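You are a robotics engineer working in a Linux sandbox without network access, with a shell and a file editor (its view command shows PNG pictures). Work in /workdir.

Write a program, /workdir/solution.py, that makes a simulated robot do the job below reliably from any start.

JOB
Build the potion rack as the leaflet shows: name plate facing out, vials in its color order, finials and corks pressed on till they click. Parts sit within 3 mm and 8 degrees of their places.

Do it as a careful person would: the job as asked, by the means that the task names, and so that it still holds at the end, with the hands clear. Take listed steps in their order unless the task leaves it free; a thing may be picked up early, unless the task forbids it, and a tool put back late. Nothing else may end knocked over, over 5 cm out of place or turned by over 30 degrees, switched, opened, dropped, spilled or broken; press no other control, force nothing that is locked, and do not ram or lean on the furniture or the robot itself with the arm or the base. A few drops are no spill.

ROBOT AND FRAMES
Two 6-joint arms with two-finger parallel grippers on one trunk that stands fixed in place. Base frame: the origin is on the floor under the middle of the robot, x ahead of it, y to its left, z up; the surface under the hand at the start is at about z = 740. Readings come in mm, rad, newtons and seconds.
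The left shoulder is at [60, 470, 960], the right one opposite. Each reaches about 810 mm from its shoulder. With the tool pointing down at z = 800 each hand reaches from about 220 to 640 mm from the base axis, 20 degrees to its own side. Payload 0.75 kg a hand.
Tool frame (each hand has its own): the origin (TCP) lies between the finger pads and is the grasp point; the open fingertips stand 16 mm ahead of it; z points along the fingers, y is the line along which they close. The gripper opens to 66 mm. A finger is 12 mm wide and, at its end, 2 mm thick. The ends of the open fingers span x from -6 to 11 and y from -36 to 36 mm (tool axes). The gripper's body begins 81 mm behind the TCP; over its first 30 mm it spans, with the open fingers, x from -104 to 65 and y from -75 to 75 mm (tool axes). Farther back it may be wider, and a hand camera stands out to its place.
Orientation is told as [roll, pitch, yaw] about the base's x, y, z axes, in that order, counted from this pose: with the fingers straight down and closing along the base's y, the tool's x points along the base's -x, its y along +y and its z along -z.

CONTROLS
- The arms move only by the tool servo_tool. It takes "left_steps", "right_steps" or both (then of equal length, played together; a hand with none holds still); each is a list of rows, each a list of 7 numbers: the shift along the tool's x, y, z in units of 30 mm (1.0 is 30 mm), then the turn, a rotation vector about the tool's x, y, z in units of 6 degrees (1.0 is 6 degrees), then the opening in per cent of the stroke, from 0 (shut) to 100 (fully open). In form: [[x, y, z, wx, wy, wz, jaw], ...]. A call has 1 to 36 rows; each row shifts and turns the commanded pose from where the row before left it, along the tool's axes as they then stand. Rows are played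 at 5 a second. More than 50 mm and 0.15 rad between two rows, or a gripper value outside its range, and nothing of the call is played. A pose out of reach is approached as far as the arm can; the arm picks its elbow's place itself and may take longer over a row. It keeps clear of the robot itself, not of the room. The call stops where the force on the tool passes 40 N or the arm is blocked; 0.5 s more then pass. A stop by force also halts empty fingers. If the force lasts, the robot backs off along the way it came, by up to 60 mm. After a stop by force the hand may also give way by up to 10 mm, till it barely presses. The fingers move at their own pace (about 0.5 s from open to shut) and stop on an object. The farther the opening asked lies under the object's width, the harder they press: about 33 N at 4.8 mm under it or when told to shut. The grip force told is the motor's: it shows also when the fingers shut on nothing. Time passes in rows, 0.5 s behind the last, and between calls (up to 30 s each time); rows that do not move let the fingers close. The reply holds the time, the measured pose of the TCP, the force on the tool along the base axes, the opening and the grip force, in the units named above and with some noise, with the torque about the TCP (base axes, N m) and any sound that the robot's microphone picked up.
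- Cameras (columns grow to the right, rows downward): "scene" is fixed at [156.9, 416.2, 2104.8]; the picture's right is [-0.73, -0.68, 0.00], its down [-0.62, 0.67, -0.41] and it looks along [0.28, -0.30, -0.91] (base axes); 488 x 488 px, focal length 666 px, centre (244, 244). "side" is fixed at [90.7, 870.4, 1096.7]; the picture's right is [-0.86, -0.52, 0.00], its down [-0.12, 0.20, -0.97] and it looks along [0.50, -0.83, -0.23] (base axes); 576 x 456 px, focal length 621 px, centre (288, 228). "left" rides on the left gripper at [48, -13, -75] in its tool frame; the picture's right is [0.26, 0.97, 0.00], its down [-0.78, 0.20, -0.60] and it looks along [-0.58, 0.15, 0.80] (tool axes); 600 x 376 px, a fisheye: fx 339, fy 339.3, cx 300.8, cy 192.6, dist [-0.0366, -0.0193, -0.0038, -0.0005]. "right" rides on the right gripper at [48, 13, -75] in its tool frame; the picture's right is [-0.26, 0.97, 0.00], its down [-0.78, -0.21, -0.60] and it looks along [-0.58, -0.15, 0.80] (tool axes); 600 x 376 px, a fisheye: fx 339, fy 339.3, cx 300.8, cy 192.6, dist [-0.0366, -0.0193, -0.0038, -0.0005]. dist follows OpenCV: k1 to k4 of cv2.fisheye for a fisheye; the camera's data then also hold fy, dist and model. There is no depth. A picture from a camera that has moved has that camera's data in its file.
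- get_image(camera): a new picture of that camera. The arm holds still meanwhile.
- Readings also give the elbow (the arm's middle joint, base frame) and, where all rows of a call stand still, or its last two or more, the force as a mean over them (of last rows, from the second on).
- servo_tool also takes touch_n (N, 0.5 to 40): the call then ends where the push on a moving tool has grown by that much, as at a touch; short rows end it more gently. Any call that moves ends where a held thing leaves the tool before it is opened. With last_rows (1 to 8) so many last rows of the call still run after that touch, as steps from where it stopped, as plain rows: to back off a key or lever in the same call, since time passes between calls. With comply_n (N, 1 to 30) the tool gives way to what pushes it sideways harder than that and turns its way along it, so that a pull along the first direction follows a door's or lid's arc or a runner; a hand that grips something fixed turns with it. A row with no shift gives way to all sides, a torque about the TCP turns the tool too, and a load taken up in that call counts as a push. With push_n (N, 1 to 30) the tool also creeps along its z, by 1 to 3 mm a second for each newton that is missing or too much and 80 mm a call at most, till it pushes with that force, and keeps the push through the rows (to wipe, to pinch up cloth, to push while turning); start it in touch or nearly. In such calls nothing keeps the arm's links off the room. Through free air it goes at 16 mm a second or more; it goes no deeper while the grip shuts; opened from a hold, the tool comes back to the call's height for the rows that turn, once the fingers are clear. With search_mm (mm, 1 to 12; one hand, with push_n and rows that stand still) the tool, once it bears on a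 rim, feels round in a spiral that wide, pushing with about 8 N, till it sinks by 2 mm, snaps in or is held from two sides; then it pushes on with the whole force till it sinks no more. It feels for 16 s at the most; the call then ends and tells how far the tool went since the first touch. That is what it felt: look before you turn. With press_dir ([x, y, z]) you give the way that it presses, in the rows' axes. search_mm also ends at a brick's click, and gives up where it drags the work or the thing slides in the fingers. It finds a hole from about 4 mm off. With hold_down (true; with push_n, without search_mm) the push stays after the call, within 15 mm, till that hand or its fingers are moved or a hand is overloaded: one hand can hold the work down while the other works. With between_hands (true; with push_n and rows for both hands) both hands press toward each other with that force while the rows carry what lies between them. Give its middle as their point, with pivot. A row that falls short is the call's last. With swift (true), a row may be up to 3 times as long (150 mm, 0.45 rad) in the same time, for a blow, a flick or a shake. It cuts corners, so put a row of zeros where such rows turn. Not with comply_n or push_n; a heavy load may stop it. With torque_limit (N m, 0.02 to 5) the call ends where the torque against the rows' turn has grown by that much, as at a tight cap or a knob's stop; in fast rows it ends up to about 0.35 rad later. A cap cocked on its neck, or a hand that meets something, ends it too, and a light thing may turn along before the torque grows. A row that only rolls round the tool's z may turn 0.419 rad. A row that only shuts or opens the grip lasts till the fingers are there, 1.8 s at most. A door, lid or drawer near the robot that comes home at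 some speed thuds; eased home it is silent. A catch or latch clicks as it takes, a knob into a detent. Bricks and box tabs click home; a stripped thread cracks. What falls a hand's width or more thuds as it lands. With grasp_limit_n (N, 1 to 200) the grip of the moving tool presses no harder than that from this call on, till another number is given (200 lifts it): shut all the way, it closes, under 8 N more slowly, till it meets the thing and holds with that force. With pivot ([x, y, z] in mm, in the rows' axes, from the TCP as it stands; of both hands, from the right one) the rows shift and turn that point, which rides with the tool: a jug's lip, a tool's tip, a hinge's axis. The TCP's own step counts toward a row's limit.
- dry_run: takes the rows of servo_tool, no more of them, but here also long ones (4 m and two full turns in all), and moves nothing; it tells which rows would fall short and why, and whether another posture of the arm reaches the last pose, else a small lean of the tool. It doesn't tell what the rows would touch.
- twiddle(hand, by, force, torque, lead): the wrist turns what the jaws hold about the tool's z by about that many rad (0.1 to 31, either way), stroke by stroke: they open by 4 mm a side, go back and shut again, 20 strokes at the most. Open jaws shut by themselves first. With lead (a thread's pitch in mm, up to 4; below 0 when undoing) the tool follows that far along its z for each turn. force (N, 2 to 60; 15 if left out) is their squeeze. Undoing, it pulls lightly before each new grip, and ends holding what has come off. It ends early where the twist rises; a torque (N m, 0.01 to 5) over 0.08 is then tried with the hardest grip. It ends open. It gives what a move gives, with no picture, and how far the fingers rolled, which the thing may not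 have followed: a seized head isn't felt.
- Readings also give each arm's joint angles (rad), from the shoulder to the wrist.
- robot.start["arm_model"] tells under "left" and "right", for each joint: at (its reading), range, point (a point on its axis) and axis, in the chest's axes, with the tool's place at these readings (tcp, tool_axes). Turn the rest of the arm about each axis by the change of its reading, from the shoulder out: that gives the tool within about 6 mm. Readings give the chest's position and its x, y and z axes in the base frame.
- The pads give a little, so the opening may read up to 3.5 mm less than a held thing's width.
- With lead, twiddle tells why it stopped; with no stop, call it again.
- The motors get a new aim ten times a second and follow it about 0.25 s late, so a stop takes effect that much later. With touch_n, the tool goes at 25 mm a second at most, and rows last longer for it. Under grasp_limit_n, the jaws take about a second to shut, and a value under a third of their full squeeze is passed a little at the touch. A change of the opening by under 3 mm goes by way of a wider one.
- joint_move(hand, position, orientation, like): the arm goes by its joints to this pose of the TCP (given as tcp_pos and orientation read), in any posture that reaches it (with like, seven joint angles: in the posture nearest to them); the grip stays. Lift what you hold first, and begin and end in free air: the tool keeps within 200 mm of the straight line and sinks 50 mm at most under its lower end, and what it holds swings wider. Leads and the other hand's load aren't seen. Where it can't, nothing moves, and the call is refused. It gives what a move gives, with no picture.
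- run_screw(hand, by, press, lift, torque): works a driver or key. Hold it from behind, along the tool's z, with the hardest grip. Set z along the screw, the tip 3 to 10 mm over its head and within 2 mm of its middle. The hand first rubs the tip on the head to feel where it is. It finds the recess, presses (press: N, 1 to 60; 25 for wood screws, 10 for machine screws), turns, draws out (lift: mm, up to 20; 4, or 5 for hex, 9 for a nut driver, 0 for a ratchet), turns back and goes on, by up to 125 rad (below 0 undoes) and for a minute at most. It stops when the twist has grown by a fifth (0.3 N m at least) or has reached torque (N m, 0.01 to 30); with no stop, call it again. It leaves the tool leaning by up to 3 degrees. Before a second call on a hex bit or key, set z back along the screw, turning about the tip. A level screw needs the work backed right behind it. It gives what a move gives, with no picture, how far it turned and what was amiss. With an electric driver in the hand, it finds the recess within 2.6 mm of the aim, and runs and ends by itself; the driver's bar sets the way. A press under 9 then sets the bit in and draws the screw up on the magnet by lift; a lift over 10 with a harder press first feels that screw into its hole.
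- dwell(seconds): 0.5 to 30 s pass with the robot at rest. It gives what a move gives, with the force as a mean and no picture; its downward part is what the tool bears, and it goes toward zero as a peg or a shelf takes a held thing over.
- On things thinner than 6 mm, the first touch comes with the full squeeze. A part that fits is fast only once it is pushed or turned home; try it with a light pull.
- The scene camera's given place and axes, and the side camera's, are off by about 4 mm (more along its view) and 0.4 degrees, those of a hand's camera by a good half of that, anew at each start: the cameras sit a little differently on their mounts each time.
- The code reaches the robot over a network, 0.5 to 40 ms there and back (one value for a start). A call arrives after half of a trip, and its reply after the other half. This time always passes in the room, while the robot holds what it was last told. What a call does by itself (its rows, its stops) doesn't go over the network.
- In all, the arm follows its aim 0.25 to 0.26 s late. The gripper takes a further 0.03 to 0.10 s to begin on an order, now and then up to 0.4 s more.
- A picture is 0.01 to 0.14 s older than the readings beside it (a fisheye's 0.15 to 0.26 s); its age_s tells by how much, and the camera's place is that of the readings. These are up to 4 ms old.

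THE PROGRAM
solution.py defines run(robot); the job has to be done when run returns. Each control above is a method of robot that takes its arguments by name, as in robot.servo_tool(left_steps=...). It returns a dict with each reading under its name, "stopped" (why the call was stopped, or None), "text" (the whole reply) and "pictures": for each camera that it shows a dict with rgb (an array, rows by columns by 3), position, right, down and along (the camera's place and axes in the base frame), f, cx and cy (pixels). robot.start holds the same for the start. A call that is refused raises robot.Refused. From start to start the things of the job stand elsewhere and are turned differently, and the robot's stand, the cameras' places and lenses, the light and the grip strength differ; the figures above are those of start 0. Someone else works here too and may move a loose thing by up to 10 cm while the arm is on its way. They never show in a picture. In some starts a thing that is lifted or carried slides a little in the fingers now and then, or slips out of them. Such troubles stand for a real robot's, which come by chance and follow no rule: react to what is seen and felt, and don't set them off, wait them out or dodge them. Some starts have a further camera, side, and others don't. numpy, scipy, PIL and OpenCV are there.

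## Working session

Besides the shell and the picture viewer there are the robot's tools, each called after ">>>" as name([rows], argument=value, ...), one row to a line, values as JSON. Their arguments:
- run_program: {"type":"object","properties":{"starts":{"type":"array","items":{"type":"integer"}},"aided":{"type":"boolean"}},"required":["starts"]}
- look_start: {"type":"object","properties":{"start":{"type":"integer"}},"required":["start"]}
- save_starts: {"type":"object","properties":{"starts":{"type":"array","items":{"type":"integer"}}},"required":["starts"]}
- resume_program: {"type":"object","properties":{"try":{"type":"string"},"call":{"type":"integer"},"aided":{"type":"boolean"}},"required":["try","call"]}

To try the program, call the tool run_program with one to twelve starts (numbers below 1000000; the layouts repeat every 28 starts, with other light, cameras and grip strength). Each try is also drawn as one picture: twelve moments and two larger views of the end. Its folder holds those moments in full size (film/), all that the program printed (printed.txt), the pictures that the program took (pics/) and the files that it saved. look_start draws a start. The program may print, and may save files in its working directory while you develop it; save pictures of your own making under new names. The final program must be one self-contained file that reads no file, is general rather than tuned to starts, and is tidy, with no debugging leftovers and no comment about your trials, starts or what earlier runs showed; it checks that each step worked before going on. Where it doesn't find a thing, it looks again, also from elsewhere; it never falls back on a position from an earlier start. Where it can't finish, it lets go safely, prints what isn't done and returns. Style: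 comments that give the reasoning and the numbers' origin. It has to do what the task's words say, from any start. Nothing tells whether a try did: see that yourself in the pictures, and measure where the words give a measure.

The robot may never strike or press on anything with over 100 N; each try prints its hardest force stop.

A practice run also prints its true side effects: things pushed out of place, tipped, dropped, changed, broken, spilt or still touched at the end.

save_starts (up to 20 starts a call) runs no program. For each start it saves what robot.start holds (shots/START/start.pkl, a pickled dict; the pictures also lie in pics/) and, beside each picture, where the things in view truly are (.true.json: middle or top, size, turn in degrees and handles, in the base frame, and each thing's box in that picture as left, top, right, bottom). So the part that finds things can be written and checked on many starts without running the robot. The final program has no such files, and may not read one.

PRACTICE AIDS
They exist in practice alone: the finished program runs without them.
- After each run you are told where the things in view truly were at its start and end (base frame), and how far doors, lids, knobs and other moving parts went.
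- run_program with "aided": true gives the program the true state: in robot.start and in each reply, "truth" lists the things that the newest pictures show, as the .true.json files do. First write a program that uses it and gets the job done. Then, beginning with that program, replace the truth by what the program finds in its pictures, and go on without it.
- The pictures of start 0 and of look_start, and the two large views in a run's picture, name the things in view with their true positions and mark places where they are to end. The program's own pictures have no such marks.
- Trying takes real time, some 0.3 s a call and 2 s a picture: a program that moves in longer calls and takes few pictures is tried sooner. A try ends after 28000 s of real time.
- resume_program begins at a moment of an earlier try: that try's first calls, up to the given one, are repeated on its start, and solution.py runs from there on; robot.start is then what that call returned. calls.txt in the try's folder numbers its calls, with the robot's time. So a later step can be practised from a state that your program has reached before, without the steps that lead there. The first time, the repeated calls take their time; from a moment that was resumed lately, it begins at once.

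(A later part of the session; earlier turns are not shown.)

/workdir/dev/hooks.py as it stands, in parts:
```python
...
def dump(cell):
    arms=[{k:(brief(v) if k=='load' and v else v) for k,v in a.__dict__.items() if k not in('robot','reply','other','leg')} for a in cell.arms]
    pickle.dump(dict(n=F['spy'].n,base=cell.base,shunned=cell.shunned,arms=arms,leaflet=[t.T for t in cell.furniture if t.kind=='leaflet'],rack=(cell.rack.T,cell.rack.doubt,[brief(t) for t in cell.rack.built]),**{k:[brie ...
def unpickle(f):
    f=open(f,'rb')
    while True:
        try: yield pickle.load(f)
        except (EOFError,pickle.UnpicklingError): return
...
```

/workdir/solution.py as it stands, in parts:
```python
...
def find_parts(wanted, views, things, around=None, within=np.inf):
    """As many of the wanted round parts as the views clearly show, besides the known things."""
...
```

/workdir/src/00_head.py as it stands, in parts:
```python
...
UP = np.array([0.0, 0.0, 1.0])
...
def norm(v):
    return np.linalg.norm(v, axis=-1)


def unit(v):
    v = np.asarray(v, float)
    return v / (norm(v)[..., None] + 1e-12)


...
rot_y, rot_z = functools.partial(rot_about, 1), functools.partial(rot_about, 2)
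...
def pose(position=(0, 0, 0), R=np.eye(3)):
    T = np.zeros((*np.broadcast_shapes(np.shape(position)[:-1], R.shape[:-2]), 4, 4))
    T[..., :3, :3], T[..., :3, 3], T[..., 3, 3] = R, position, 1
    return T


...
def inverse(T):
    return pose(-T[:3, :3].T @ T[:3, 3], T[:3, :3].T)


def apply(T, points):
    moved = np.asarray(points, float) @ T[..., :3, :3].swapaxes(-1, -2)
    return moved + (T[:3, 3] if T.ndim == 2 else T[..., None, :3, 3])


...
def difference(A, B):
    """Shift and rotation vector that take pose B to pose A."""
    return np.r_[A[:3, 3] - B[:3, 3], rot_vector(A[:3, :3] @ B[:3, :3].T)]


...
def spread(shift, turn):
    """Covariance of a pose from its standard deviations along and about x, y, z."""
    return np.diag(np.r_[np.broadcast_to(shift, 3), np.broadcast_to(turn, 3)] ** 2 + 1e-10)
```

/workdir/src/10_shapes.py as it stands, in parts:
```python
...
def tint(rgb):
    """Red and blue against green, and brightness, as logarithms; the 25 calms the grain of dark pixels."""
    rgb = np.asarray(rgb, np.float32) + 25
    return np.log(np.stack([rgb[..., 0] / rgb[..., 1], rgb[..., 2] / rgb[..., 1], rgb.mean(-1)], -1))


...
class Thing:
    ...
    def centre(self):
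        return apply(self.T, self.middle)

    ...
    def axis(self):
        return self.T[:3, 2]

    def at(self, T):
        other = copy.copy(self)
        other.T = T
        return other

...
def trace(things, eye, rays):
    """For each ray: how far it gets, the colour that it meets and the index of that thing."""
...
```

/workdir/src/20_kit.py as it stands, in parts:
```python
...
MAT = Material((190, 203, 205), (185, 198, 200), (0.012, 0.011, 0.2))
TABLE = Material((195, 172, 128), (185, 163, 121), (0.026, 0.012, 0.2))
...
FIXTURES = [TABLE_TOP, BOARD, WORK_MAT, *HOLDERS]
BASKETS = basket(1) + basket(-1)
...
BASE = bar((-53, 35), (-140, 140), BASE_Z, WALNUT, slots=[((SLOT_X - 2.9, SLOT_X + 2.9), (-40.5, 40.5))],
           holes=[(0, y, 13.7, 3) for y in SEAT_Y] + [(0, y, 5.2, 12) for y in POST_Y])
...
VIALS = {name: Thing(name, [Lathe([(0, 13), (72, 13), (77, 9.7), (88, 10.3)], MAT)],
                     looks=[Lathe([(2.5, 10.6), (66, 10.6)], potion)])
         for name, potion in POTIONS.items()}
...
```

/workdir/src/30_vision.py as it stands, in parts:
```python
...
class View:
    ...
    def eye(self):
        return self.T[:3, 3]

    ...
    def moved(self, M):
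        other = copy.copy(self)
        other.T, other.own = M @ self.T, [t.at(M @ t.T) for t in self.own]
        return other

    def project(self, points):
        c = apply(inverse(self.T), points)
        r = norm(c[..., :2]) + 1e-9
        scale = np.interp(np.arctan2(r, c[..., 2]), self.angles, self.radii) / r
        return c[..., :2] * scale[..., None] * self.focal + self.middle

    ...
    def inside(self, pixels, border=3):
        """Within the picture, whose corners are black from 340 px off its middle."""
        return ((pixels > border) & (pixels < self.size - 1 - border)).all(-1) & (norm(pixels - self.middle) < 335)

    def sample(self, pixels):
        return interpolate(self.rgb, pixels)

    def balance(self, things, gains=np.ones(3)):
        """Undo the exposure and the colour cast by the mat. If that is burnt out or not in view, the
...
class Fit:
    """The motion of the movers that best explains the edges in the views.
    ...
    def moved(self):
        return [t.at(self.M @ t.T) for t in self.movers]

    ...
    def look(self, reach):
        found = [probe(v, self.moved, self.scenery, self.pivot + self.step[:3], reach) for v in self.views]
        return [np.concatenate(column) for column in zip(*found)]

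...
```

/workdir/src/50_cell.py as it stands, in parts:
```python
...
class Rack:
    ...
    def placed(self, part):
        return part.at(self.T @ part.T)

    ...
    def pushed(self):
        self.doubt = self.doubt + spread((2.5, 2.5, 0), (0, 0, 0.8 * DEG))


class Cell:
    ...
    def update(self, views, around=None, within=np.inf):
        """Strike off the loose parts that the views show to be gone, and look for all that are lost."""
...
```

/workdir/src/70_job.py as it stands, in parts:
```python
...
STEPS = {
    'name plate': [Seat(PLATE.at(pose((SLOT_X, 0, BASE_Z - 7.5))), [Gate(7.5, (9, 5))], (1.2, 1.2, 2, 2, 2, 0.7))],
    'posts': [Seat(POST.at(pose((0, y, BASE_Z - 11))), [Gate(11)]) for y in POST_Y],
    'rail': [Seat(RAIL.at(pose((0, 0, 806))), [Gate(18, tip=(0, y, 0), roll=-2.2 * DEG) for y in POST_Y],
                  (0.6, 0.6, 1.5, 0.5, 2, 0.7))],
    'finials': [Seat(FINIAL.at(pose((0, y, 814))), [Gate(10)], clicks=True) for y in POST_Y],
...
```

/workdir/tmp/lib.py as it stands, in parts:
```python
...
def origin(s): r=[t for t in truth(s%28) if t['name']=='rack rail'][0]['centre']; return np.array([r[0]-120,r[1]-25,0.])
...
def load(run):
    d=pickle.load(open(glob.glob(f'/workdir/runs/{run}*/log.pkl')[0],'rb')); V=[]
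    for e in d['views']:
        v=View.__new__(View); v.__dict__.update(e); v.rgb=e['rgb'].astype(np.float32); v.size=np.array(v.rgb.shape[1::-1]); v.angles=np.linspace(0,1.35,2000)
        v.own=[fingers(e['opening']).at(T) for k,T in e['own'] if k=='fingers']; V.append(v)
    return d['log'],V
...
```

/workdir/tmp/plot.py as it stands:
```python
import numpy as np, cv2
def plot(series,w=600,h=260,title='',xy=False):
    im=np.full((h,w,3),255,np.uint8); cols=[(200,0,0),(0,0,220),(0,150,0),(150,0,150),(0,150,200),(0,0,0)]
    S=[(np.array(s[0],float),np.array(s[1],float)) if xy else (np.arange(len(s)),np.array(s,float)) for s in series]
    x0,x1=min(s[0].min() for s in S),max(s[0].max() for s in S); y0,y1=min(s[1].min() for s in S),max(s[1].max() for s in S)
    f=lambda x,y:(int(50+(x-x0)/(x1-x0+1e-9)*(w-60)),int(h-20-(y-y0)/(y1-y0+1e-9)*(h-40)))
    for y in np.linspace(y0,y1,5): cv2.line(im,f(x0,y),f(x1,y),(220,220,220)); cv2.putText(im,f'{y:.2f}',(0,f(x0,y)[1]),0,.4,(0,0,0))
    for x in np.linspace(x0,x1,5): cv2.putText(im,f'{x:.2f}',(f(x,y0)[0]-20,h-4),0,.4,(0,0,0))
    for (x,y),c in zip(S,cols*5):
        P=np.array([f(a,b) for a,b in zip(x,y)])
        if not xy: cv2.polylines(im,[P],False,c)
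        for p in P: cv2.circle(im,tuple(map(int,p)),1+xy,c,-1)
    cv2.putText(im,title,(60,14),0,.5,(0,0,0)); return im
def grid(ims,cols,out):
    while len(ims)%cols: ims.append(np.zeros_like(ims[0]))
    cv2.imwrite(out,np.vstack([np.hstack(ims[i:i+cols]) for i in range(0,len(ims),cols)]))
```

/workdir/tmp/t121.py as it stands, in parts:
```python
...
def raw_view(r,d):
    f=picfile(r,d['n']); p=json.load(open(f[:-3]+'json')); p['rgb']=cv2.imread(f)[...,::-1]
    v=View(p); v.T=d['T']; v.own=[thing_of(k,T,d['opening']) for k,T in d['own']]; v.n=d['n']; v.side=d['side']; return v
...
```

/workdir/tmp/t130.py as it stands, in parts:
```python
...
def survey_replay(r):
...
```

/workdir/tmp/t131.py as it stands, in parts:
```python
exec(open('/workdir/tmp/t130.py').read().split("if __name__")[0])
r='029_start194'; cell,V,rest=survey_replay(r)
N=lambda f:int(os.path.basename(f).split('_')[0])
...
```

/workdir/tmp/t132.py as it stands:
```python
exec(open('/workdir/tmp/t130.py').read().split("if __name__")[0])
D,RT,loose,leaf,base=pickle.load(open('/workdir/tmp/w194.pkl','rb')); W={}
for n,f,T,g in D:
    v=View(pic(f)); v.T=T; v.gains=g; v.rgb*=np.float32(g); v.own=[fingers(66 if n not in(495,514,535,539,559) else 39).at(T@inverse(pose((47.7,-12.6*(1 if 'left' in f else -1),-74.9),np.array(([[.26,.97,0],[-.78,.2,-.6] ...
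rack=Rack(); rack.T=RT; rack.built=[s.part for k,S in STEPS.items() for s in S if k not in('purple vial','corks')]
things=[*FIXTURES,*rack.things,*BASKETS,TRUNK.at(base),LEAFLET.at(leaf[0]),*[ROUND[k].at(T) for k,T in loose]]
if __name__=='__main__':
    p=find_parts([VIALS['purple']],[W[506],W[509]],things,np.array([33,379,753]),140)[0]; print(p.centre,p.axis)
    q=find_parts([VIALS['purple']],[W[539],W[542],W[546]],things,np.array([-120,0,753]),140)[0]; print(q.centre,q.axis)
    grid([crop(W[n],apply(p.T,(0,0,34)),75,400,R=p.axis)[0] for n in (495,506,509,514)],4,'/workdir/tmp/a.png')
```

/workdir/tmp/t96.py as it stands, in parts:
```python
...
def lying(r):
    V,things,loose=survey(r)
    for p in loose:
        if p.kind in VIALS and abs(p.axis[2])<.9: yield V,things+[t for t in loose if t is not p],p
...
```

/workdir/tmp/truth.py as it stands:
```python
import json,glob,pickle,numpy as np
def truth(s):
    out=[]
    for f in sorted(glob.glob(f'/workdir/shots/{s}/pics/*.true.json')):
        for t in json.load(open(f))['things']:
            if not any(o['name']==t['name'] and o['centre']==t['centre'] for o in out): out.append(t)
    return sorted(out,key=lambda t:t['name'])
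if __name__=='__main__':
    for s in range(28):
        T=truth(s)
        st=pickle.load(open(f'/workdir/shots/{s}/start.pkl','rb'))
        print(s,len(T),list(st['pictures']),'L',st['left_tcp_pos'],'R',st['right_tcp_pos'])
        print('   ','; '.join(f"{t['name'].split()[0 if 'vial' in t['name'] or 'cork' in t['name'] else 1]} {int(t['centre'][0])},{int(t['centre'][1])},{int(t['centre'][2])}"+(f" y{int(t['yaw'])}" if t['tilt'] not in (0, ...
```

View /workdir/tmp/a.png

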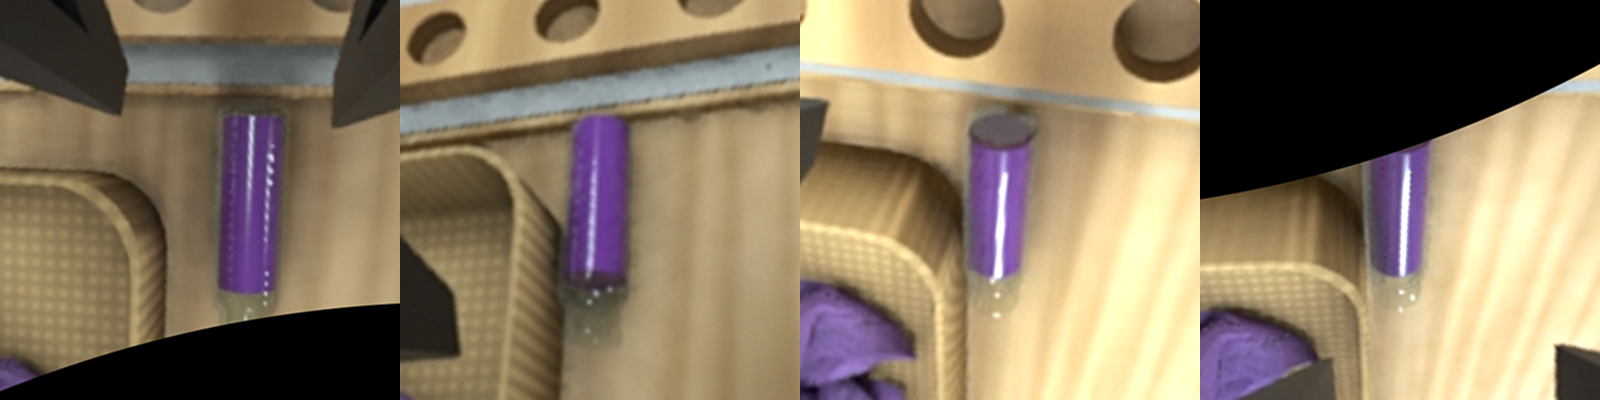

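```bash
cd /workdir && cat tmp/fitview.py | head -34 | cut -c1-240; grep -n "def raw_view" -A8 tmp/t12[01].py | cut -c1-240; grep -n "def trace" -A22 src/10_shapes.py; grep -n "def tint" -A8 src/10_shapes.py
```

```text
exec(open('/workdir/tmp/lib.py').read())
def unpickle(f):
    f=open(f,'rb')
    while True:
        try: yield pickle.load(f)
        except (EOFError,pickle.UnpicklingError): return
def rundir(r): return glob.glob(f'/workdir/runs/{r}*')[0]
def thing_of(kind,T,opening=66):
    K={**KINDS,'bar':BASE,'leaflet':LEAFLET,'trunk':TRUNK,'limb':LIMB}
    return (fingers(opening) if kind=='fingers' else hand(round(opening)) if kind=='hand' else K[kind]).at(T)
@functools.cache
def picmap(r):
    N=[e['n'] for e in unpickle(rundir(r)+'/calls.pkl') if e['name']=='get_image']; P=sorted((f for f in glob.glob(rundir(r)+'/pics/*.png') if '/000_' not in f),key=lambda f:int(f.split('/')[-1].split('_')[0]))
    if len(N)!=len(P): print('pics',len(N),len(P))
    return dict(zip(N[::-1],P[::-1]))
def picfile(r,n): return picmap(r)[n]
def view_of(r,d,things=()):
    f=picfile(r,d['n']); p=json.load(open(f[:-3]+'json')); p['rgb']=cv2.imread(f)[...,::-1]
    v=View(p); v.T=d['T']; v.own=[thing_of(k,T,d['opening']) for k,T in d['own']]; v.n=d['n']; v.side=d['side']; v.balance([*FIXTURES,*things]); return v
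def fit_of(r,k):
    d=list(unpickle(rundir(r)+'/fits.pkl'))[k]; op=min(d['openings'])
    sc=[*FIXTURES,*BASKETS,*[thing_of(*t,op) for t in d['scenery']]]
    return [view_of(r,v,sc) for v in d['views']],[thing_of(*t) for t in d['movers']],sc,d['pivot'],d['cov'],d['step']
def tiles(r,k,half=55,px=400,refit=True):
    V,M,S,p,cov,step=fit_of(r,k); f=Fit(V,M,S,p,cov); out=[]
    if not refit: f.step=step
    c=apply(f.M,M[0].centre)
    for v in V:
        im,proj=crop(v,c,half,px); im=(255*(im/255)**.8).astype(np.uint8)
        g=copy.copy(f); g.views=[v]; keep=f.step.copy(); g.refine(1.0)
        if hasattr(g,'found'):
            P=v.eye+v.rays(g.pixels)*100
            for q,ok in zip(proj(P),g.found): cv2.circle(im,tuple(np.rint(q).astype(int)),1,(0,255,0) if ok else (0,0,255),-1)
        cv2.putText(im,f'#{k} {v.n}{v.side[0]} {g.share:.2f}',(3,14),0,.45,(0,255,255)); out.append(im)
tmp/t121.py:2:def raw_view(r,d):
tmp/t121.py-3-    f=picfile(r,d['n']); p=json.load(open(f[:-3]+'json')); p['rgb']=cv2.imread(f)[...,::-1]
tmp/t121.py-4-    v=View(p); v.T=d['T']; v.own=[thing_of(k,T,d['opening']) for k,T in d['own']]; v.n=d['n']; v.side=d['side']; return v
tmp/t121.py-5-def medians(v,things):
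tmp/t121.py-6-    pixels = np.mgrid[4:v.size[0]:8, 4:v.size[1]:8].reshape(2, -1).T.astype(float)
tmp/t121.py-7-    expected, seen = trace([*things, *v.own], v.eye, v.rays(pixels))[1], v.sample(pixels); o={}
tmp/t121.py-8-    for name,m in dict(mat=MAT,table=TABLE,pine=PINE,walnut=WALNUT).items():
tmp/t121.py-9-        s=norm(expected-m.lit)<1
tmp/t121.py-10-        o[name]=(s.sum(),np.median(seen[s],0) if s.sum()>5 else np.zeros(3),(seen[s].max(1)>=250).mean() if s.sum() else 0)
208:def trace(things, eye, rays):
209-    """For each ray: how far it gets, the colour that it meets and the index of that thing."""
210-    depth, which = np.full(len(rays), np.inf), np.full(len(rays), -1)
211-    colour = np.tile(CLUTTER.lit, (len(rays), 1))
212-    for index, thing in enumerate(things):
213-        towards = thing.centre - eye
214-        near = np.nonzero(norm(towards - (rays @ towards)[:, None] * rays) < thing.radius)[0]
215-        for shape in thing.looks if len(near) else ():
216-            t, c = shape.hit(apply(inverse(thing.T), eye), rays[near] @ thing.T[:3, :3], thing.T[2, :3])
217-            first = t < depth[near]
218-            depth[near[first]], colour[near[first]], which[near[first]] = t[first], c[first], index
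219-    return depth, colour, which
7:def tint(rgb):
8-    """Red and blue against green, and brightness, as logarithms; the 25 calms the grain of dark pixels."""
9-    rgb = np.asarray(rgb, np.float32) + 25
10-    return np.log(np.stack([rgb[..., 0] / rgb[..., 1], rgb[..., 2] / rgb[..., 1], rgb.mean(-1)], -1))
11-
12-
13-class Material:
14-    """`lit` is its RGB lit from above, `usual` its median RGB over all sides. `spreads` are the
15-    standard deviations of its tint: along its hue, across its hue, and in brightness."""
```

```bash
cd /workdir && cat > tmp/t133.py <<'EOF'
# data set of lying vials: (run, true pose, things, views)
exec(open('/workdir/tmp/t130.py').read().split("if __name__")[0])
out=[]
for rd in sorted(glob.glob('/workdir/runs/0[12][0-9]_start*')):
    r=os.path.basename(rd)
    if int(r[:3]) not in (17,19,20,21,22,23,26,28) or not os.path.exists(rd+'/states.pkl'): continue
    S=list(unpickle(rd+'/states.pkl'))
    if not any(k in VIALS and T[2,3] and T[2,2]<.8 for st in S for k,T in st['loose']): continue
    TR=[(e['n'],e['r']['truth']) for e in unpickle(rd+'/calls.pkl') if e['r'].get('truth')]
    O=origin(int(r.split('start')[1])); VW=list(unpickle(rd+'/views.pkl')); seen=[]
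    for st in S:
        for k,T in st['loose']:
            if k in VIALS and T[2,3] and T[2,2]<.8 and T[2,2]>-.8:
                p=VIALS[k].at(T)
                if any(k==a and norm(c-p.centre)<8 for a,c in seen): continue
                seen.append((k,p.centre)); flip=p.at(p.T@pose((0,0,68.5),rot_y(np.pi)))
                def tru(n):
                    c=[(abs(m-n),np.array(t['centre'])-O) for m,L in TR for t in L if k in t['name'] and m<=n+1]
                    return min(c,key=lambda x:x[0])[1] if c else np.zeros(3)
                t=tru(st['n']); e=[norm(x.centre-t) for x in(p,flip)]
                if min(e)>6: print('skip',r,k,np.round(e,1)); continue
                q=(p,flip)[int(np.argmin(e))]
                vs=[d for d in VW if norm(tru(d['n'])-t)<2.5 and not any(o==k for o,_ in d['own'])]
                others=[(a,B) for a,B in st['loose'] if a!=k and B[2,3]]
                out.append(dict(r=r,kind=k,T=q.T,views=vs,others=others,leaflet=st['leaflet'],base=st['base'],built=st['rack'][2]))
                print(r,k,q.centre.round(),q.axis.round(2),'WRONG' if e[1]<e[0] else '',len(vs),flush=True)
pickle.dump(out,open('/workdir/tmp/lying.pkl','wb'))
EOF
OMP_NUM_THREADS=1 timeout 560 python3 tmp/t133.py
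```

```text
017_start5 green [ 28. 380. 754.] [-0.01  1.   -0.02]  99
017_start5 blue [-32. 386. 754.] [ 0.03  1.   -0.  ]  111
skip 017_start5 green [ 8.1 21.2]
019_start63 blue [210. 167. 778.] [ 0.77 -0.01  0.63]  96
019_start63 blue [-120.  127.  763.] [-0.71 -0.71 -0.  ]  1
019_start72 red [210. 118. 757.] [0.99 0.06 0.09]  61
019_start72 red [-113.   12.  765.] [1.   0.   0.01]  1
019_start76 blue [ 45. 376. 753.] [-0.12  0.99 -0.04]  32
020_start104 blue [ 45. 376. 754.] [-0.12  0.99 -0.02]  97
020_start104 blue [-112.   -1.  765.] [ 0. -1. -0.]  1
021_start109 yellow [-191.  375.  755.] [-0.03  1.   -0.  ] WRONG 65
021_start109 yellow [-97. 131. 764.] [ 1. -0. -0.] WRONG 1
021_start110 purple [ 33. 379. 754.] [ 0.02  1.   -0.02]  124
021_start110 purple [  5. 424. 754.] [-0.37  0.93 -0.01]  3
022_start117 green [ 28. 380. 754.] [-0.01  1.   -0.02]  82
022_start117 blue [-32. 386. 754.] [0.03 1.   0.  ]  91
022_start117 green [-118.   -1.  764.] [ 0. -1.  0.]  1
022_start128 red [210. 119. 757.] [1.   0.05 0.08]  66
skip 022_start128 red [ 6.5 24.5]
022_start137 yellow [-192.  374.  753.] [-0.04  1.   -0.  ]  68
023_start119 blue [209. 171. 780.] [ 0.77 -0.02  0.64]  85
023_start119 blue [-119.  125.  764.] [-0.71 -0.7  -0.01]  1
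023_start132 blue [ 46. 375. 753.] [-0.13  0.99 -0.  ]  95
023_start132 blue [-112.   -2.  764.] [-0. -1.  0.]  1
026_start145 green [ 28. 380. 754.] [-0.01  1.   -0.02]  75
026_start145 blue [-32. 386. 754.] [0.04 1.   0.  ]  84
026_start145 green [-114.   -1.  764.] [-0. -1.  0.]  1
026_start147 blue [212. 162. 774.] [ 0.84 -0.18  0.51]  87
026_start147 blue [-118.  125.  764.] [-0.7  -0.71 -0.  ]  2
026_start156 red [210. 118. 757.] [1.   0.05 0.08]  68
026_start156 red [-115.   13.  764.] [-0. -1. -0.]  1
026_start160 blue [ 46. 376. 754.] [-0.13  0.99 -0.01]  89
026_start160 blue [-114.   -0.  764.] [ 0. -1. -0.]  1
026_start165 yellow [-191.  375.  755.] [-0.02  1.    0.02]  70
026_start166 purple [ 33. 379. 754.] [ 0.01  1.   -0.02]  102
026_start166 purple [-120.   77.  764.] [ 0. -1. -0.]  1
028_start147 blue [211. 166. 777.] [ 0.77 -0.02  0.64]  90
028_start147 blue [-113.  127.  764.] [-0.71 -0.7  -0.01]  2
028_start160 blue [ 45. 375. 754.] [-0.13  0.99 -0.02]  80
028_start160 blue [-115.   -7.  764.] [-0.01 -1.   -0.  ]  1
```

```bash
cd /workdir && cat > tmp/t134.py <<'EOF'
exec(open('/workdir/tmp/t130.py').read().split("if __name__")[0])
D=pickle.load(open('/workdir/tmp/lying.pkl','rb')); out=[]
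ALL=[s.part for S in STEPS.values() for s in S]
def patches(v,p,things):
    "rectified strip along the axis: z -45..113 (1 mm), across -25..25"
    side=np.cross(p.axis,unit(v.eye-p.centre)); z=np.arange(-44.75,114,1.); s=np.arange(-25,25.1,1.)
    P=apply(p.T,np.outer(z,UP))[:,None]+s[:,None]*unit(side); px=v.project(P); rays=(P-v.eye).reshape(-1,3)
    d,c,w=trace([*things,*v.own],v.eye,unit(rays))
    ok=v.inside(px)&(d>norm(rays)-8).reshape(P.shape[:2])
    return dict(rgb=v.sample(px),ok=ok,exp=c.reshape(P.shape).astype(np.float32),dist=norm(v.eye-p.centre),sin=norm(side),gains=v.gains,along=unit(v.eye-p.centre)@p.axis)
for i,e in enumerate(D):
    p=VIALS[e['kind']].at(e['T'])
    built=[KINDS[k].at(T) for k,T in e['built']]
    things=[*FIXTURES,BASE,*built,*BASKETS,*[KINDS[k].at(T) for k,T in e['others'] if k not in('rail','plate') or True]]
    for d in e['views']:
        at=apply(inverse(d['T']),p.centre)
        if norm(at)>380 or at[2]<.55*norm(at): continue
        v=raw_view(e['r'],d)
        if not v.inside(v.project(p.centre),5): continue
        v.balance(things); q=patches(v,p,things)
        if q['ok'][50:110,20:31].mean()<.6: continue
        q.update(case=i,r=e['r'],n=d['n'],z=p.centre[2],ax=p.axis[2]); out.append(q)
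exec(open('/workdir/tmp/t132.py').read().split("if __name__=='__main__'")[0].split('\n',1)[1])
p=find_parts([VIALS['purple']],[W[506],W[509]],things,np.array([33,379,753]),140)[0]
if p.axis[1]<0: p=p.at(p.T@pose((0,0,68.5),rot_y(np.pi)))
for n in(506,509,514): q=patches(W[n],p,things); q.update(case=99,r='029_start194',n=n,z=753,ax=0); out.append(q)
pickle.dump(out,open('/workdir/tmp/strips.pkl','wb')); print(len(out))
ims=[]
for q in out[::max(len(out)//110,1)][:120]:
    im=np.clip(q['rgb']*(.45+.55*q['ok'][...,None]),0,255).astype(np.uint8)[...,::-1]; ims.append(cv2.resize(im,None,fx=1.3,fy=1.3))
grid(ims,24,'/workdir/tmp/a.png')
EOF
OMP_NUM_THREADS=1 timeout 560 python3 tmp/t134.py
```

```text
201
```

View /workdir/tmp/a.png

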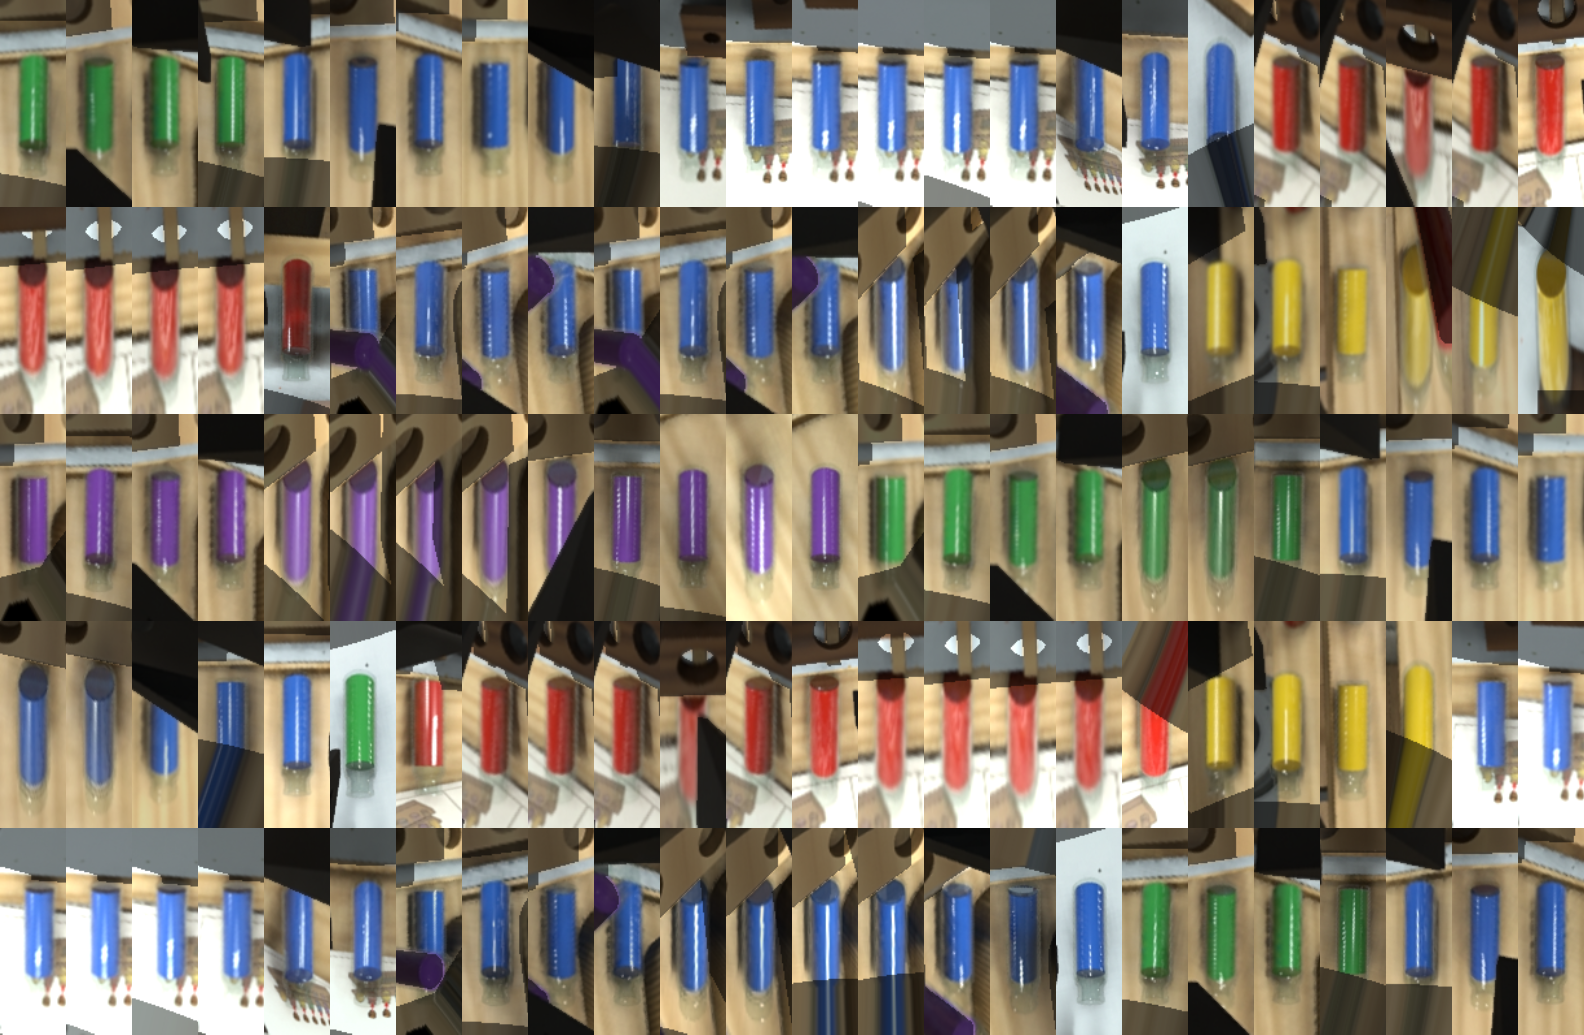

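```bash
cd /workdir && cat > tmp/t135.py <<'EOF'
exec(open('/workdir/tmp/lib.py').read())
S=pickle.load(open('/workdir/tmp/strips.pkl','rb'))
Z=np.arange(-44.75,114,1.)
def at(q,key,z,s,flip):
    z=np.array(z,float); z=68.5-z if flip else z
    return q[key][np.rint(z+44.75).astype(int)[:,None],np.array(s)+25]
zz=np.r_[72:87:2,94,97,100]; ss=(-19,-16,-7,-3,3,7,16,19)
def old(q,flip):
    w=tint(at(q,'rgb',zz,ss,flip))[...,0]; around=np.median([np.median(x) for x in(w[:8,:2],w[:8,6:],w[8:,2:6])])
    return around-np.median(w[:8,2:6]), at(q,'ok',zz[:8],ss,flip).all()*q['sin']*min((250/q['dist'])**2,1.5)
def like(q,flip,ch=(1,0,0)):
    w=tint(at(q,'rgb',zz,ss,flip))@ch; e=at(q,'exp',zz,ss,flip); ok=at(q,'ok',zz,ss,flip)
    neck=np.zeros(w.shape,bool); neck[:8,2:6]=1; ring=~neck; ring[8:,:2]=ring[8:,6:]=0
    best=(0,0)
    for m in (MAT,TABLE):
        same=(norm(e-m.lit)<1)&ok
        a,b=(same&neck).sum()/neck.sum(),(same&ring).sum()/ring.sum()
        if a>.8 and b>.5: best=(np.median(w[same&ring])-np.median(w[same&neck]),q['sin']**2*min((250/q['dist'])**2,1.5))
    return best
def glint(q,flip):
    z=np.arange(71,90); s=np.arange(-9,10); b=np.log(q['rgb'][...,2]+25); d=b-cv2.medianBlur((b*40).astype(np.uint8),9)/40
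    q['d']=d; return at(q,'d',z,s,flip).max(), like(q,flip)[1]
for name,f in dict(old=old,like=like,green=lambda q,f:like(q,f,(1,1,0)),blue=lambda q,f:like(q,f,(0,-1,0)),dark=lambda q,f:like(q,f,(0,0,1)),glint=glint).items():
    for bg,sel in(('table',lambda q:q['z']<760),('mat',lambda q:760<q['z']<768)):
        for flip in(0,1):
            r=np.array([f(q,flip) for q in S if sel(q) and q['sin']>.6]); r=r[r[:,1]>0]
            print('%-6s %-5s %s n %3d'%(name,bg,'false' if flip else 'true ',len(r)),np.percentile(r[:,0],[0,5,25,50,75,95,100]).round(3)*100 if len(r) else '')
EOF
OMP_NUM_THREADS=1 timeout 560 python3 tmp/t135.py
```

```text
old    table true  n  62 [-0.2  2.   5.1  6.   7.  11.9 18.4]
old    table false n  33 [-1.4 -1.1  0.1  0.6  0.8  4.3  6.9]
old    mat   true  n  10 [ 3.2  3.3  4.   4.8  8.5 12.8 15.1]
old    mat   false n  10 [-1.5 -0.9  0.   0.   0.4  4.1  7.1]
like   table true  n  68 [-29.6   2.2   4.8   5.8   6.6  10.2  17.7]
like   table false n  18 [-1.3 -0.6  0.2  0.4  0.7  1.7  2.2]
like   mat   true  n  11 [ 3.2  3.3  3.9  4.7  4.8  9.9 10.2]
like   mat   false n  11 [-0.2 -0.2  0.   0.1  0.2  3.8  7.1]
green  table true  n  68 [-43.4 -15.2   3.1   4.1   4.7   5.8   9.5]
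green  table false n  18 [-1.7 -1.  -0.   0.2  0.7 10.3 11.5]
green  mat   true  n  11 [7.3 7.4 7.7 7.8 8.1 8.6 8.7]
green  mat   false n  11 [-4.  -2.4 -0.4  0.   0.2  0.7  0.9]
blue   table true  n  68 [-5.5 -3.1 -0.   1.3  3.8 17.3 41.1]
blue   table false n  18 [-6.9 -5.8 -0.9 -0.   0.1  0.7  0.8]
blue   mat   true  n  11 [-4.6 -4.5 -3.7 -3.5 -2.6  2.1  2.1]
blue   mat   false n  11 [-0.4 -0.4 -0.   0.   0.2  6.1 11.1]
dark   table true  n  68 [-8.4 -7.1 12.3 23.6 29.  35.1 40.7]
dark   table false n  18 [-1.2 -0.7  1.8  4.7  6.6 19.  30.1]
dark   mat   true  n  11 [11.5 11.9 22.8 26.3 30.9 31.7 31.9]
dark   mat   false n  11 [-0.   0.   0.6  1.   1.8 11.7 17.7]
glint  table true  n  68 [ 9.2 12.4 22.  33.9 50.9 64.8 88.4]
glint  table false n  18 [ 6.   6.3  7.1  9.2 11.4 17.2 20.5]
glint  mat   true  n  11 [12.7 14.3 17.1 21.6 26.1 39.3 48.6]
glint  mat   false n  11 [ 0.5  0.7  3.8  6.4  7.5 10.1 11.4]
```

```bash
cd /workdir && cat > tmp/t136.py <<'EOF'
exec(open('/workdir/tmp/t130.py').read().split("if __name__")[0])
r='029_start173'; cell,V,rest=survey_replay(r)
N=lambda f:int(os.path.basename(f).split('_')[0])
cell.rack.built=[s.part for k,S in STEPS.items() for s in S if k not in('purple vial','corks','blue vial','green vial')]
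cell.loose=[p for p in cell.loose if p.kind in('cork','blue','purple')]; W={}; seat=STEPS['green vial'][0]
for f in rest:
    if 455<N(f)<700:
        arm=cell.arms['right' in os.path.basename(f)]; cell.robot.f=f; cell.rack.pushed(); v=arm.look(cell.rack,[*cell.furniture,*cell.loose]); v.f=f; W[N(f)]=v
        part=cell.rack.placed(seat.part); o=[]
        for kind in('green','yellow'):
            part=cell.rack.placed(STEPS[kind+' vial'][0].part)
            fit=Fit([v],[part],[t for t in cell.things() if t.kind!=kind],part.centre,spread((.7,.7,2),.7/part.radius)); d=difference(fit.moved[0].T,part.T)
            o.append('%s sh %.2f n %3d %5.1f %5.1f %5.1f'%(kind[0],fit.share,fit.count,*d[:3]))
        print(os.path.basename(f)[:5],v.sure,'eye',v.eye.round(),'rack',cell.rack.T[:2,3].round(1),*o,flush=True)
pickle.dump(([(n,v.f,v.T,v.gains) for n,v in W.items()],cell.rack.T),open('/workdir/tmp/w173.pkl','wb'))
EOF
OMP_NUM_THREADS=1 timeout 560 python3 tmp/t136.py
```

```text
456_r True eye [-199.   62.  957.] rack [-0.3 -0. ] g sh 0.00 n   0   0.0   0.0   0.0 y sh 0.00 n   0   0.0   0.0   0.0
463_r True eye [-50. -81. 938.] rack [-0.7 -0.8] g sh 0.00 n   0   0.0   0.0   0.0 y sh 0.63 n  17  -0.3   0.3   0.6
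467_l True eye [-229.   89.  999.] rack [-0.3 -0. ] g sh 0.19 n   8  -0.2  -0.5  -1.3 y sh 0.87 n  39   0.4   0.8  -0.5
470_l True eye [-20. 192. 975.] rack [-0.1  1.5] g sh 0.14 n   6   0.2   0.1  -0.7 y sh 0.83 n  38  -0.3  -0.3   0.2
479_r True eye [-48. -81. 856.] rack [-0.1  0.6] g sh 0.83 n  48   1.3  -0.2   4.2 y sh 0.39 n  22  -1.5   0.7  -0.6
482_l True eye [-125.  166.  895.] rack [0.3 1.1] g sh 0.62 n  48   2.6   0.6   4.3 y sh 0.87 n  59  -0.1  -0.2  -1.2
488_r True eye [-49. -79. 858.] rack [-0.3  0.9] g sh 0.89 n  50  -0.9  -0.2   3.8 y sh 0.37 n  21  -1.7   0.6  -0.5
490_l True eye [-126.  167.  893.] rack [0.2 1.5] g sh 0.48 n  37   1.0   0.3   3.2 y sh 0.86 n  55  -0.0  -0.4  -1.2
498_r True eye [-52. -77. 857.] rack [-0.5  1.2] g sh 0.84 n  47  -1.3   0.5   3.8 y sh 0.39 n  22  -1.4   0.6  -0.2
500_l True eye [-126.  167.  892.] rack [0.3 1.5] g sh 0.55 n  44   0.7   0.2   3.5 y sh 0.91 n  61  -0.1  -0.2  -0.9
506_r True eye [-55. -76. 856.] rack [-0.5  1.3] g sh 0.72 n  39  -1.6   0.8   3.6 y sh 0.49 n  29  -1.3   0.5  -0.1
508_l True eye [-127.  166.  892.] rack [0.7 1.2] g sh 0.54 n  44   0.4   0.4   3.5 y sh 0.90 n  61  -0.1  -0.1  -0.8
512_l True eye [-127.  166.  892.] rack [0.9 0.4] g sh 0.82 n  64  -0.0   1.2   3.4 y sh 0.84 n  56   0.1  -0.0  -0.7
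514_r True eye [-56. -76. 907.] rack [-0.3  0.1] g sh 0.72 n  26   1.1  -0.8   2.6 y sh 0.70 n  35  -0.2   0.5   0.2
521_r True eye [ 18.  -4. 992.] rack [0.6 1.3] g sh 0.47 n  14   0.0  -0.1   0.1 y sh 0.85 n  22   0.1  -0.2   0.2
525_r True eye [ 22.   9. 927.] rack [0.6 1.3] g sh 0.30 n  16   0.0   0.0   1.4 y sh 0.90 n  43  -0.3   0.1   0.5
529_l True eye [-226.   95.  920.] rack [0.7 0.2] g sh 0.62 n  44   0.8   1.8   2.6 y sh 0.96 n  64  -0.1   0.6  -0.9
531_l True eye [-226.   94.  920.] rack [0.6 0.2] g sh 0.58 n  39   0.9   1.8   2.7 y sh 0.89 n  59   0.1   0.8  -0.9
537_r True eye [ 30.  16. 925.] rack [0.6 0.2] g sh 0.49 n  25   0.8  -0.1  -0.0 y sh 0.86 n  48   0.1   1.3   1.1
539_l True eye [-226.   94.  920.] rack [0.7 0.3] g sh 0.63 n  45   0.1   0.2   3.2 y sh 0.86 n  57   0.1   0.7  -0.7
541_l True eye [-226.   93.  920.] rack [0.8 0.4] g sh 0.63 n  42   0.1   0.2   0.1 y sh 0.90 n  60   0.0   0.6  -0.7
551_r True eye [ 30.  15. 926.] rack [0.8 0.4] g sh 0.38 n  18   0.3  -0.5  -3.4 y sh 0.86 n  48   0.4   0.9   1.7
553_l True eye [-226.   93.  919.] rack [0.7 0.4] g sh 0.64 n  39   0.5   0.8   0.3 y sh 0.90 n  62  -0.1   0.6  -0.7
555_l True eye [-226.   93.  919.] rack [0.7 0.5] g sh 0.66 n  38   0.5   0.9   0.7 y sh 0.90 n  63  -0.0   0.4  -0.7
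561_r True eye [ 26.  17. 926.] rack [0.6 1.5] g sh 0.55 n  28   0.5   0.3   1.8 y sh 0.81 n  44   0.5  -0.1   1.6
563_l True eye [-226.   93.  919.] rack [0.6 0.5] g sh 0.61 n  39   0.2   0.6  -1.3 y sh 0.85 n  57   0.0   0.9  -0.7
565_l True eye [-226.   93.  919.] rack [0.7 0.4] g sh 0.61 n  40   0.2   0.6  -1.1 y sh 0.85 n  57   0.1   0.9  -0.7
575_r True eye [ 29.  15. 927.] rack [0.7 0.4] g sh 0.39 n  17   0.4   1.0  -3.1 y sh 0.82 n  46   0.4   1.1   1.7
577_l True eye [-226.   93.  919.] rack [1.2 0.8] g sh 0.68 n  44   0.6   1.8   0.5 y sh 0.83 n  57  -0.1   0.5  -0.4
579_l True eye [-226.   93.  918.] rack [0.9 0.9] g sh 0.68 n  45   0.7   1.9   0.5 y sh 0.82 n  53  -0.0   0.6  -0.6
583_l True eye [-226.   93.  918.] rack [0.7 0.5] g sh 0.70 n  50   0.7   1.4   2.5 y sh 0.90 n  60   0.0   0.8  -0.6
585_r True eye [ 29.  14. 975.] rack [0.8 1.4] g sh 0.33 n  16   0.2  -0.9   2.1 y sh 0.87 n  33   0.5   0.1   1.3
592_r True eye [-79. -38. 951.] rack [0.1 1.3] g sh 0.60 n  34   0.9  -1.4   1.0 y sh 0.76 n  38   0.1  -0.2  -0.2
596_r True eye [-69. -24. 897.] rack [-0.1  1.5] g sh 0.52 n  37   0.9   0.1   1.8 y sh 0.32 n  12   0.6  -0.1   0.9
599_l True eye [-160.  203.  922.] rack [1.2 0.7] g sh 0.45 n  21   0.5   0.4  -1.0 y sh 0.96 n  53   0.4   0.1  -0.8
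601_l True eye [-160.  202.  923.] rack [1.2 0.6] g sh 0.46 n  24   0.5   0.3   0.1 y sh 0.96 n  53   0.4   0.2  -0.7
608_r True eye [-64. -19. 901.] rack [0.2 2. ] g sh 0.77 n  58  -0.3   1.0   4.0 y sh 0.25 n   9   0.7  -0.4   0.4
610_l True eye [-159.  202.  923.] rack [1.3 0.9] g sh 0.61 n  34  -0.7  -0.6   0.2 y sh 0.85 n  50   0.3  -0.1  -0.6
614_l True eye [-159.  201.  922.] rack [1.3 0.9] g sh 0.83 n  58  -1.0  -0.2   3.3 y sh 0.81 n  46   0.3  -0.0  -0.6
616_r True eye [-65. -19. 947.] rack [0.3 1.8] g sh 0.75 n  41   0.9  -1.6   4.5 y sh 0.96 n  50   0.4  -1.0   0.4
621_r True eye [-15. -95. 947.] rack [0.5 0.6] g sh 0.42 n  22   0.4   0.1   0.6 y sh 0.80 n  40   0.3   0.2  -0.1
625_r True eye [-14. -73. 895.] rack [0.2 1.1] g sh 0.40 n  24   0.1  -0.1   1.8 y sh 0.67 n  36   0.7   0.3  -0.5
628_l True eye [-230.  102.  921.] rack [1.2 0.6] g sh 0.64 n  42   0.4   0.4   2.5 y sh 0.89 n  57   0.3   0.5  -0.4
631_l True eye [-246.  -29.  924.] rack [0.9 0.9] g sh 0.52 n  37  -0.3   1.1   0.5 y sh 0.89 n  54   0.2  -0.2  -0.7
635_l True eye [-246.  -30.  924.] rack [0.8 0.9] g sh 0.54 n  37  -0.1   0.7   2.6 y sh 0.90 n  55   0.2  -0.1  -0.6
637_r True eye [-14. -73. 939.] rack [ 0.5 -0. ] g sh 0.61 n  35   1.0   0.1   1.3 y sh 0.73 n  43  -0.3   0.4   0.6
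644_r True eye [ 20. -15. 973.] rack [1.1 1.8] g sh 0.32 n   8   0.8  -0.7  -2.3 y sh 0.94 n  17   0.4   0.2  -1.9
649_l True eye [-247.  -30.  925.] rack [0.8 1. ] g sh 0.63 n  43  -0.2   0.7   2.7 y sh 0.92 n  57  -0.1  -0.1  -0.8
652_l True eye [-32. 181. 958.] rack [0.9 2.7] g sh 0.71 n  39   0.4   0.1   3.5 y sh 0.83 n  40  -0.2  -0.3   0.3
656_r True eye [  -1. -137.  998.] rack [1. 1.] g sh 0.60 n  28  -0.1  -0.0  -1.0 y sh 0.90 n  35  -0.3   0.2  -0.3
659_r True eye [-10. -31. 974.] rack [1.  1.1] g sh 0.43 n  19   1.2  -0.8   1.2 y sh 0.72 n  36   0.3   0.4   1.1
663_r True eye [ 13. -21. 926.] rack [ 1.  -0.3] g sh 0.53 n  23   1.5   1.2   1.0 y sh 0.74 n  32   0.0   0.2   1.6
666_l True eye [-158.  195.  922.] rack [1.3 1. ] g sh 0.52 n  25  -0.4  -0.4  -2.7 y sh 0.86 n  50   0.3   0.1  -0.9
668_l True eye [-158.  195.  922.] rack [1.3 1. ] g sh 0.56 n  29  -0.4  -0.4  -2.3 y sh 0.91 n  53   0.3   0.1  -0.9
677_l True eye [-278.  470. 1072.] rack [1.3 1. ] g sh 0.00 n   0   0.0   0.0   0.0 y sh 0.00 n   0   0.0   0.0   0.0
679_r True eye [  2. -15. 967.] rack [ 1.2 -0.2] g sh 0.41 n  12   0.1  -2.3  -0.2 y sh 0.49 n  21  -0.4   0.4   1.8
682_l True eye [-20. 471. 960.] rack [ 1.2 -0.2] g sh 0.00 n   0   0.0   0.0   0.0 y sh 0.00 n   0   0.0   0.0   0.0
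690_l True eye [-148.    8.  871.] rack [1.6 0.7] g sh 0.00 n   0   0.0   0.0   0.0 y sh 0.00 n   0   0.0   0.0   0.0
693_r True eye [-341. -176.  930.] rack [0.8 1.2] g sh 0.29 n  13  -0.1   0.2  -1.7 y sh 0.55 n  24  -0.5   0.9  -1.5
```

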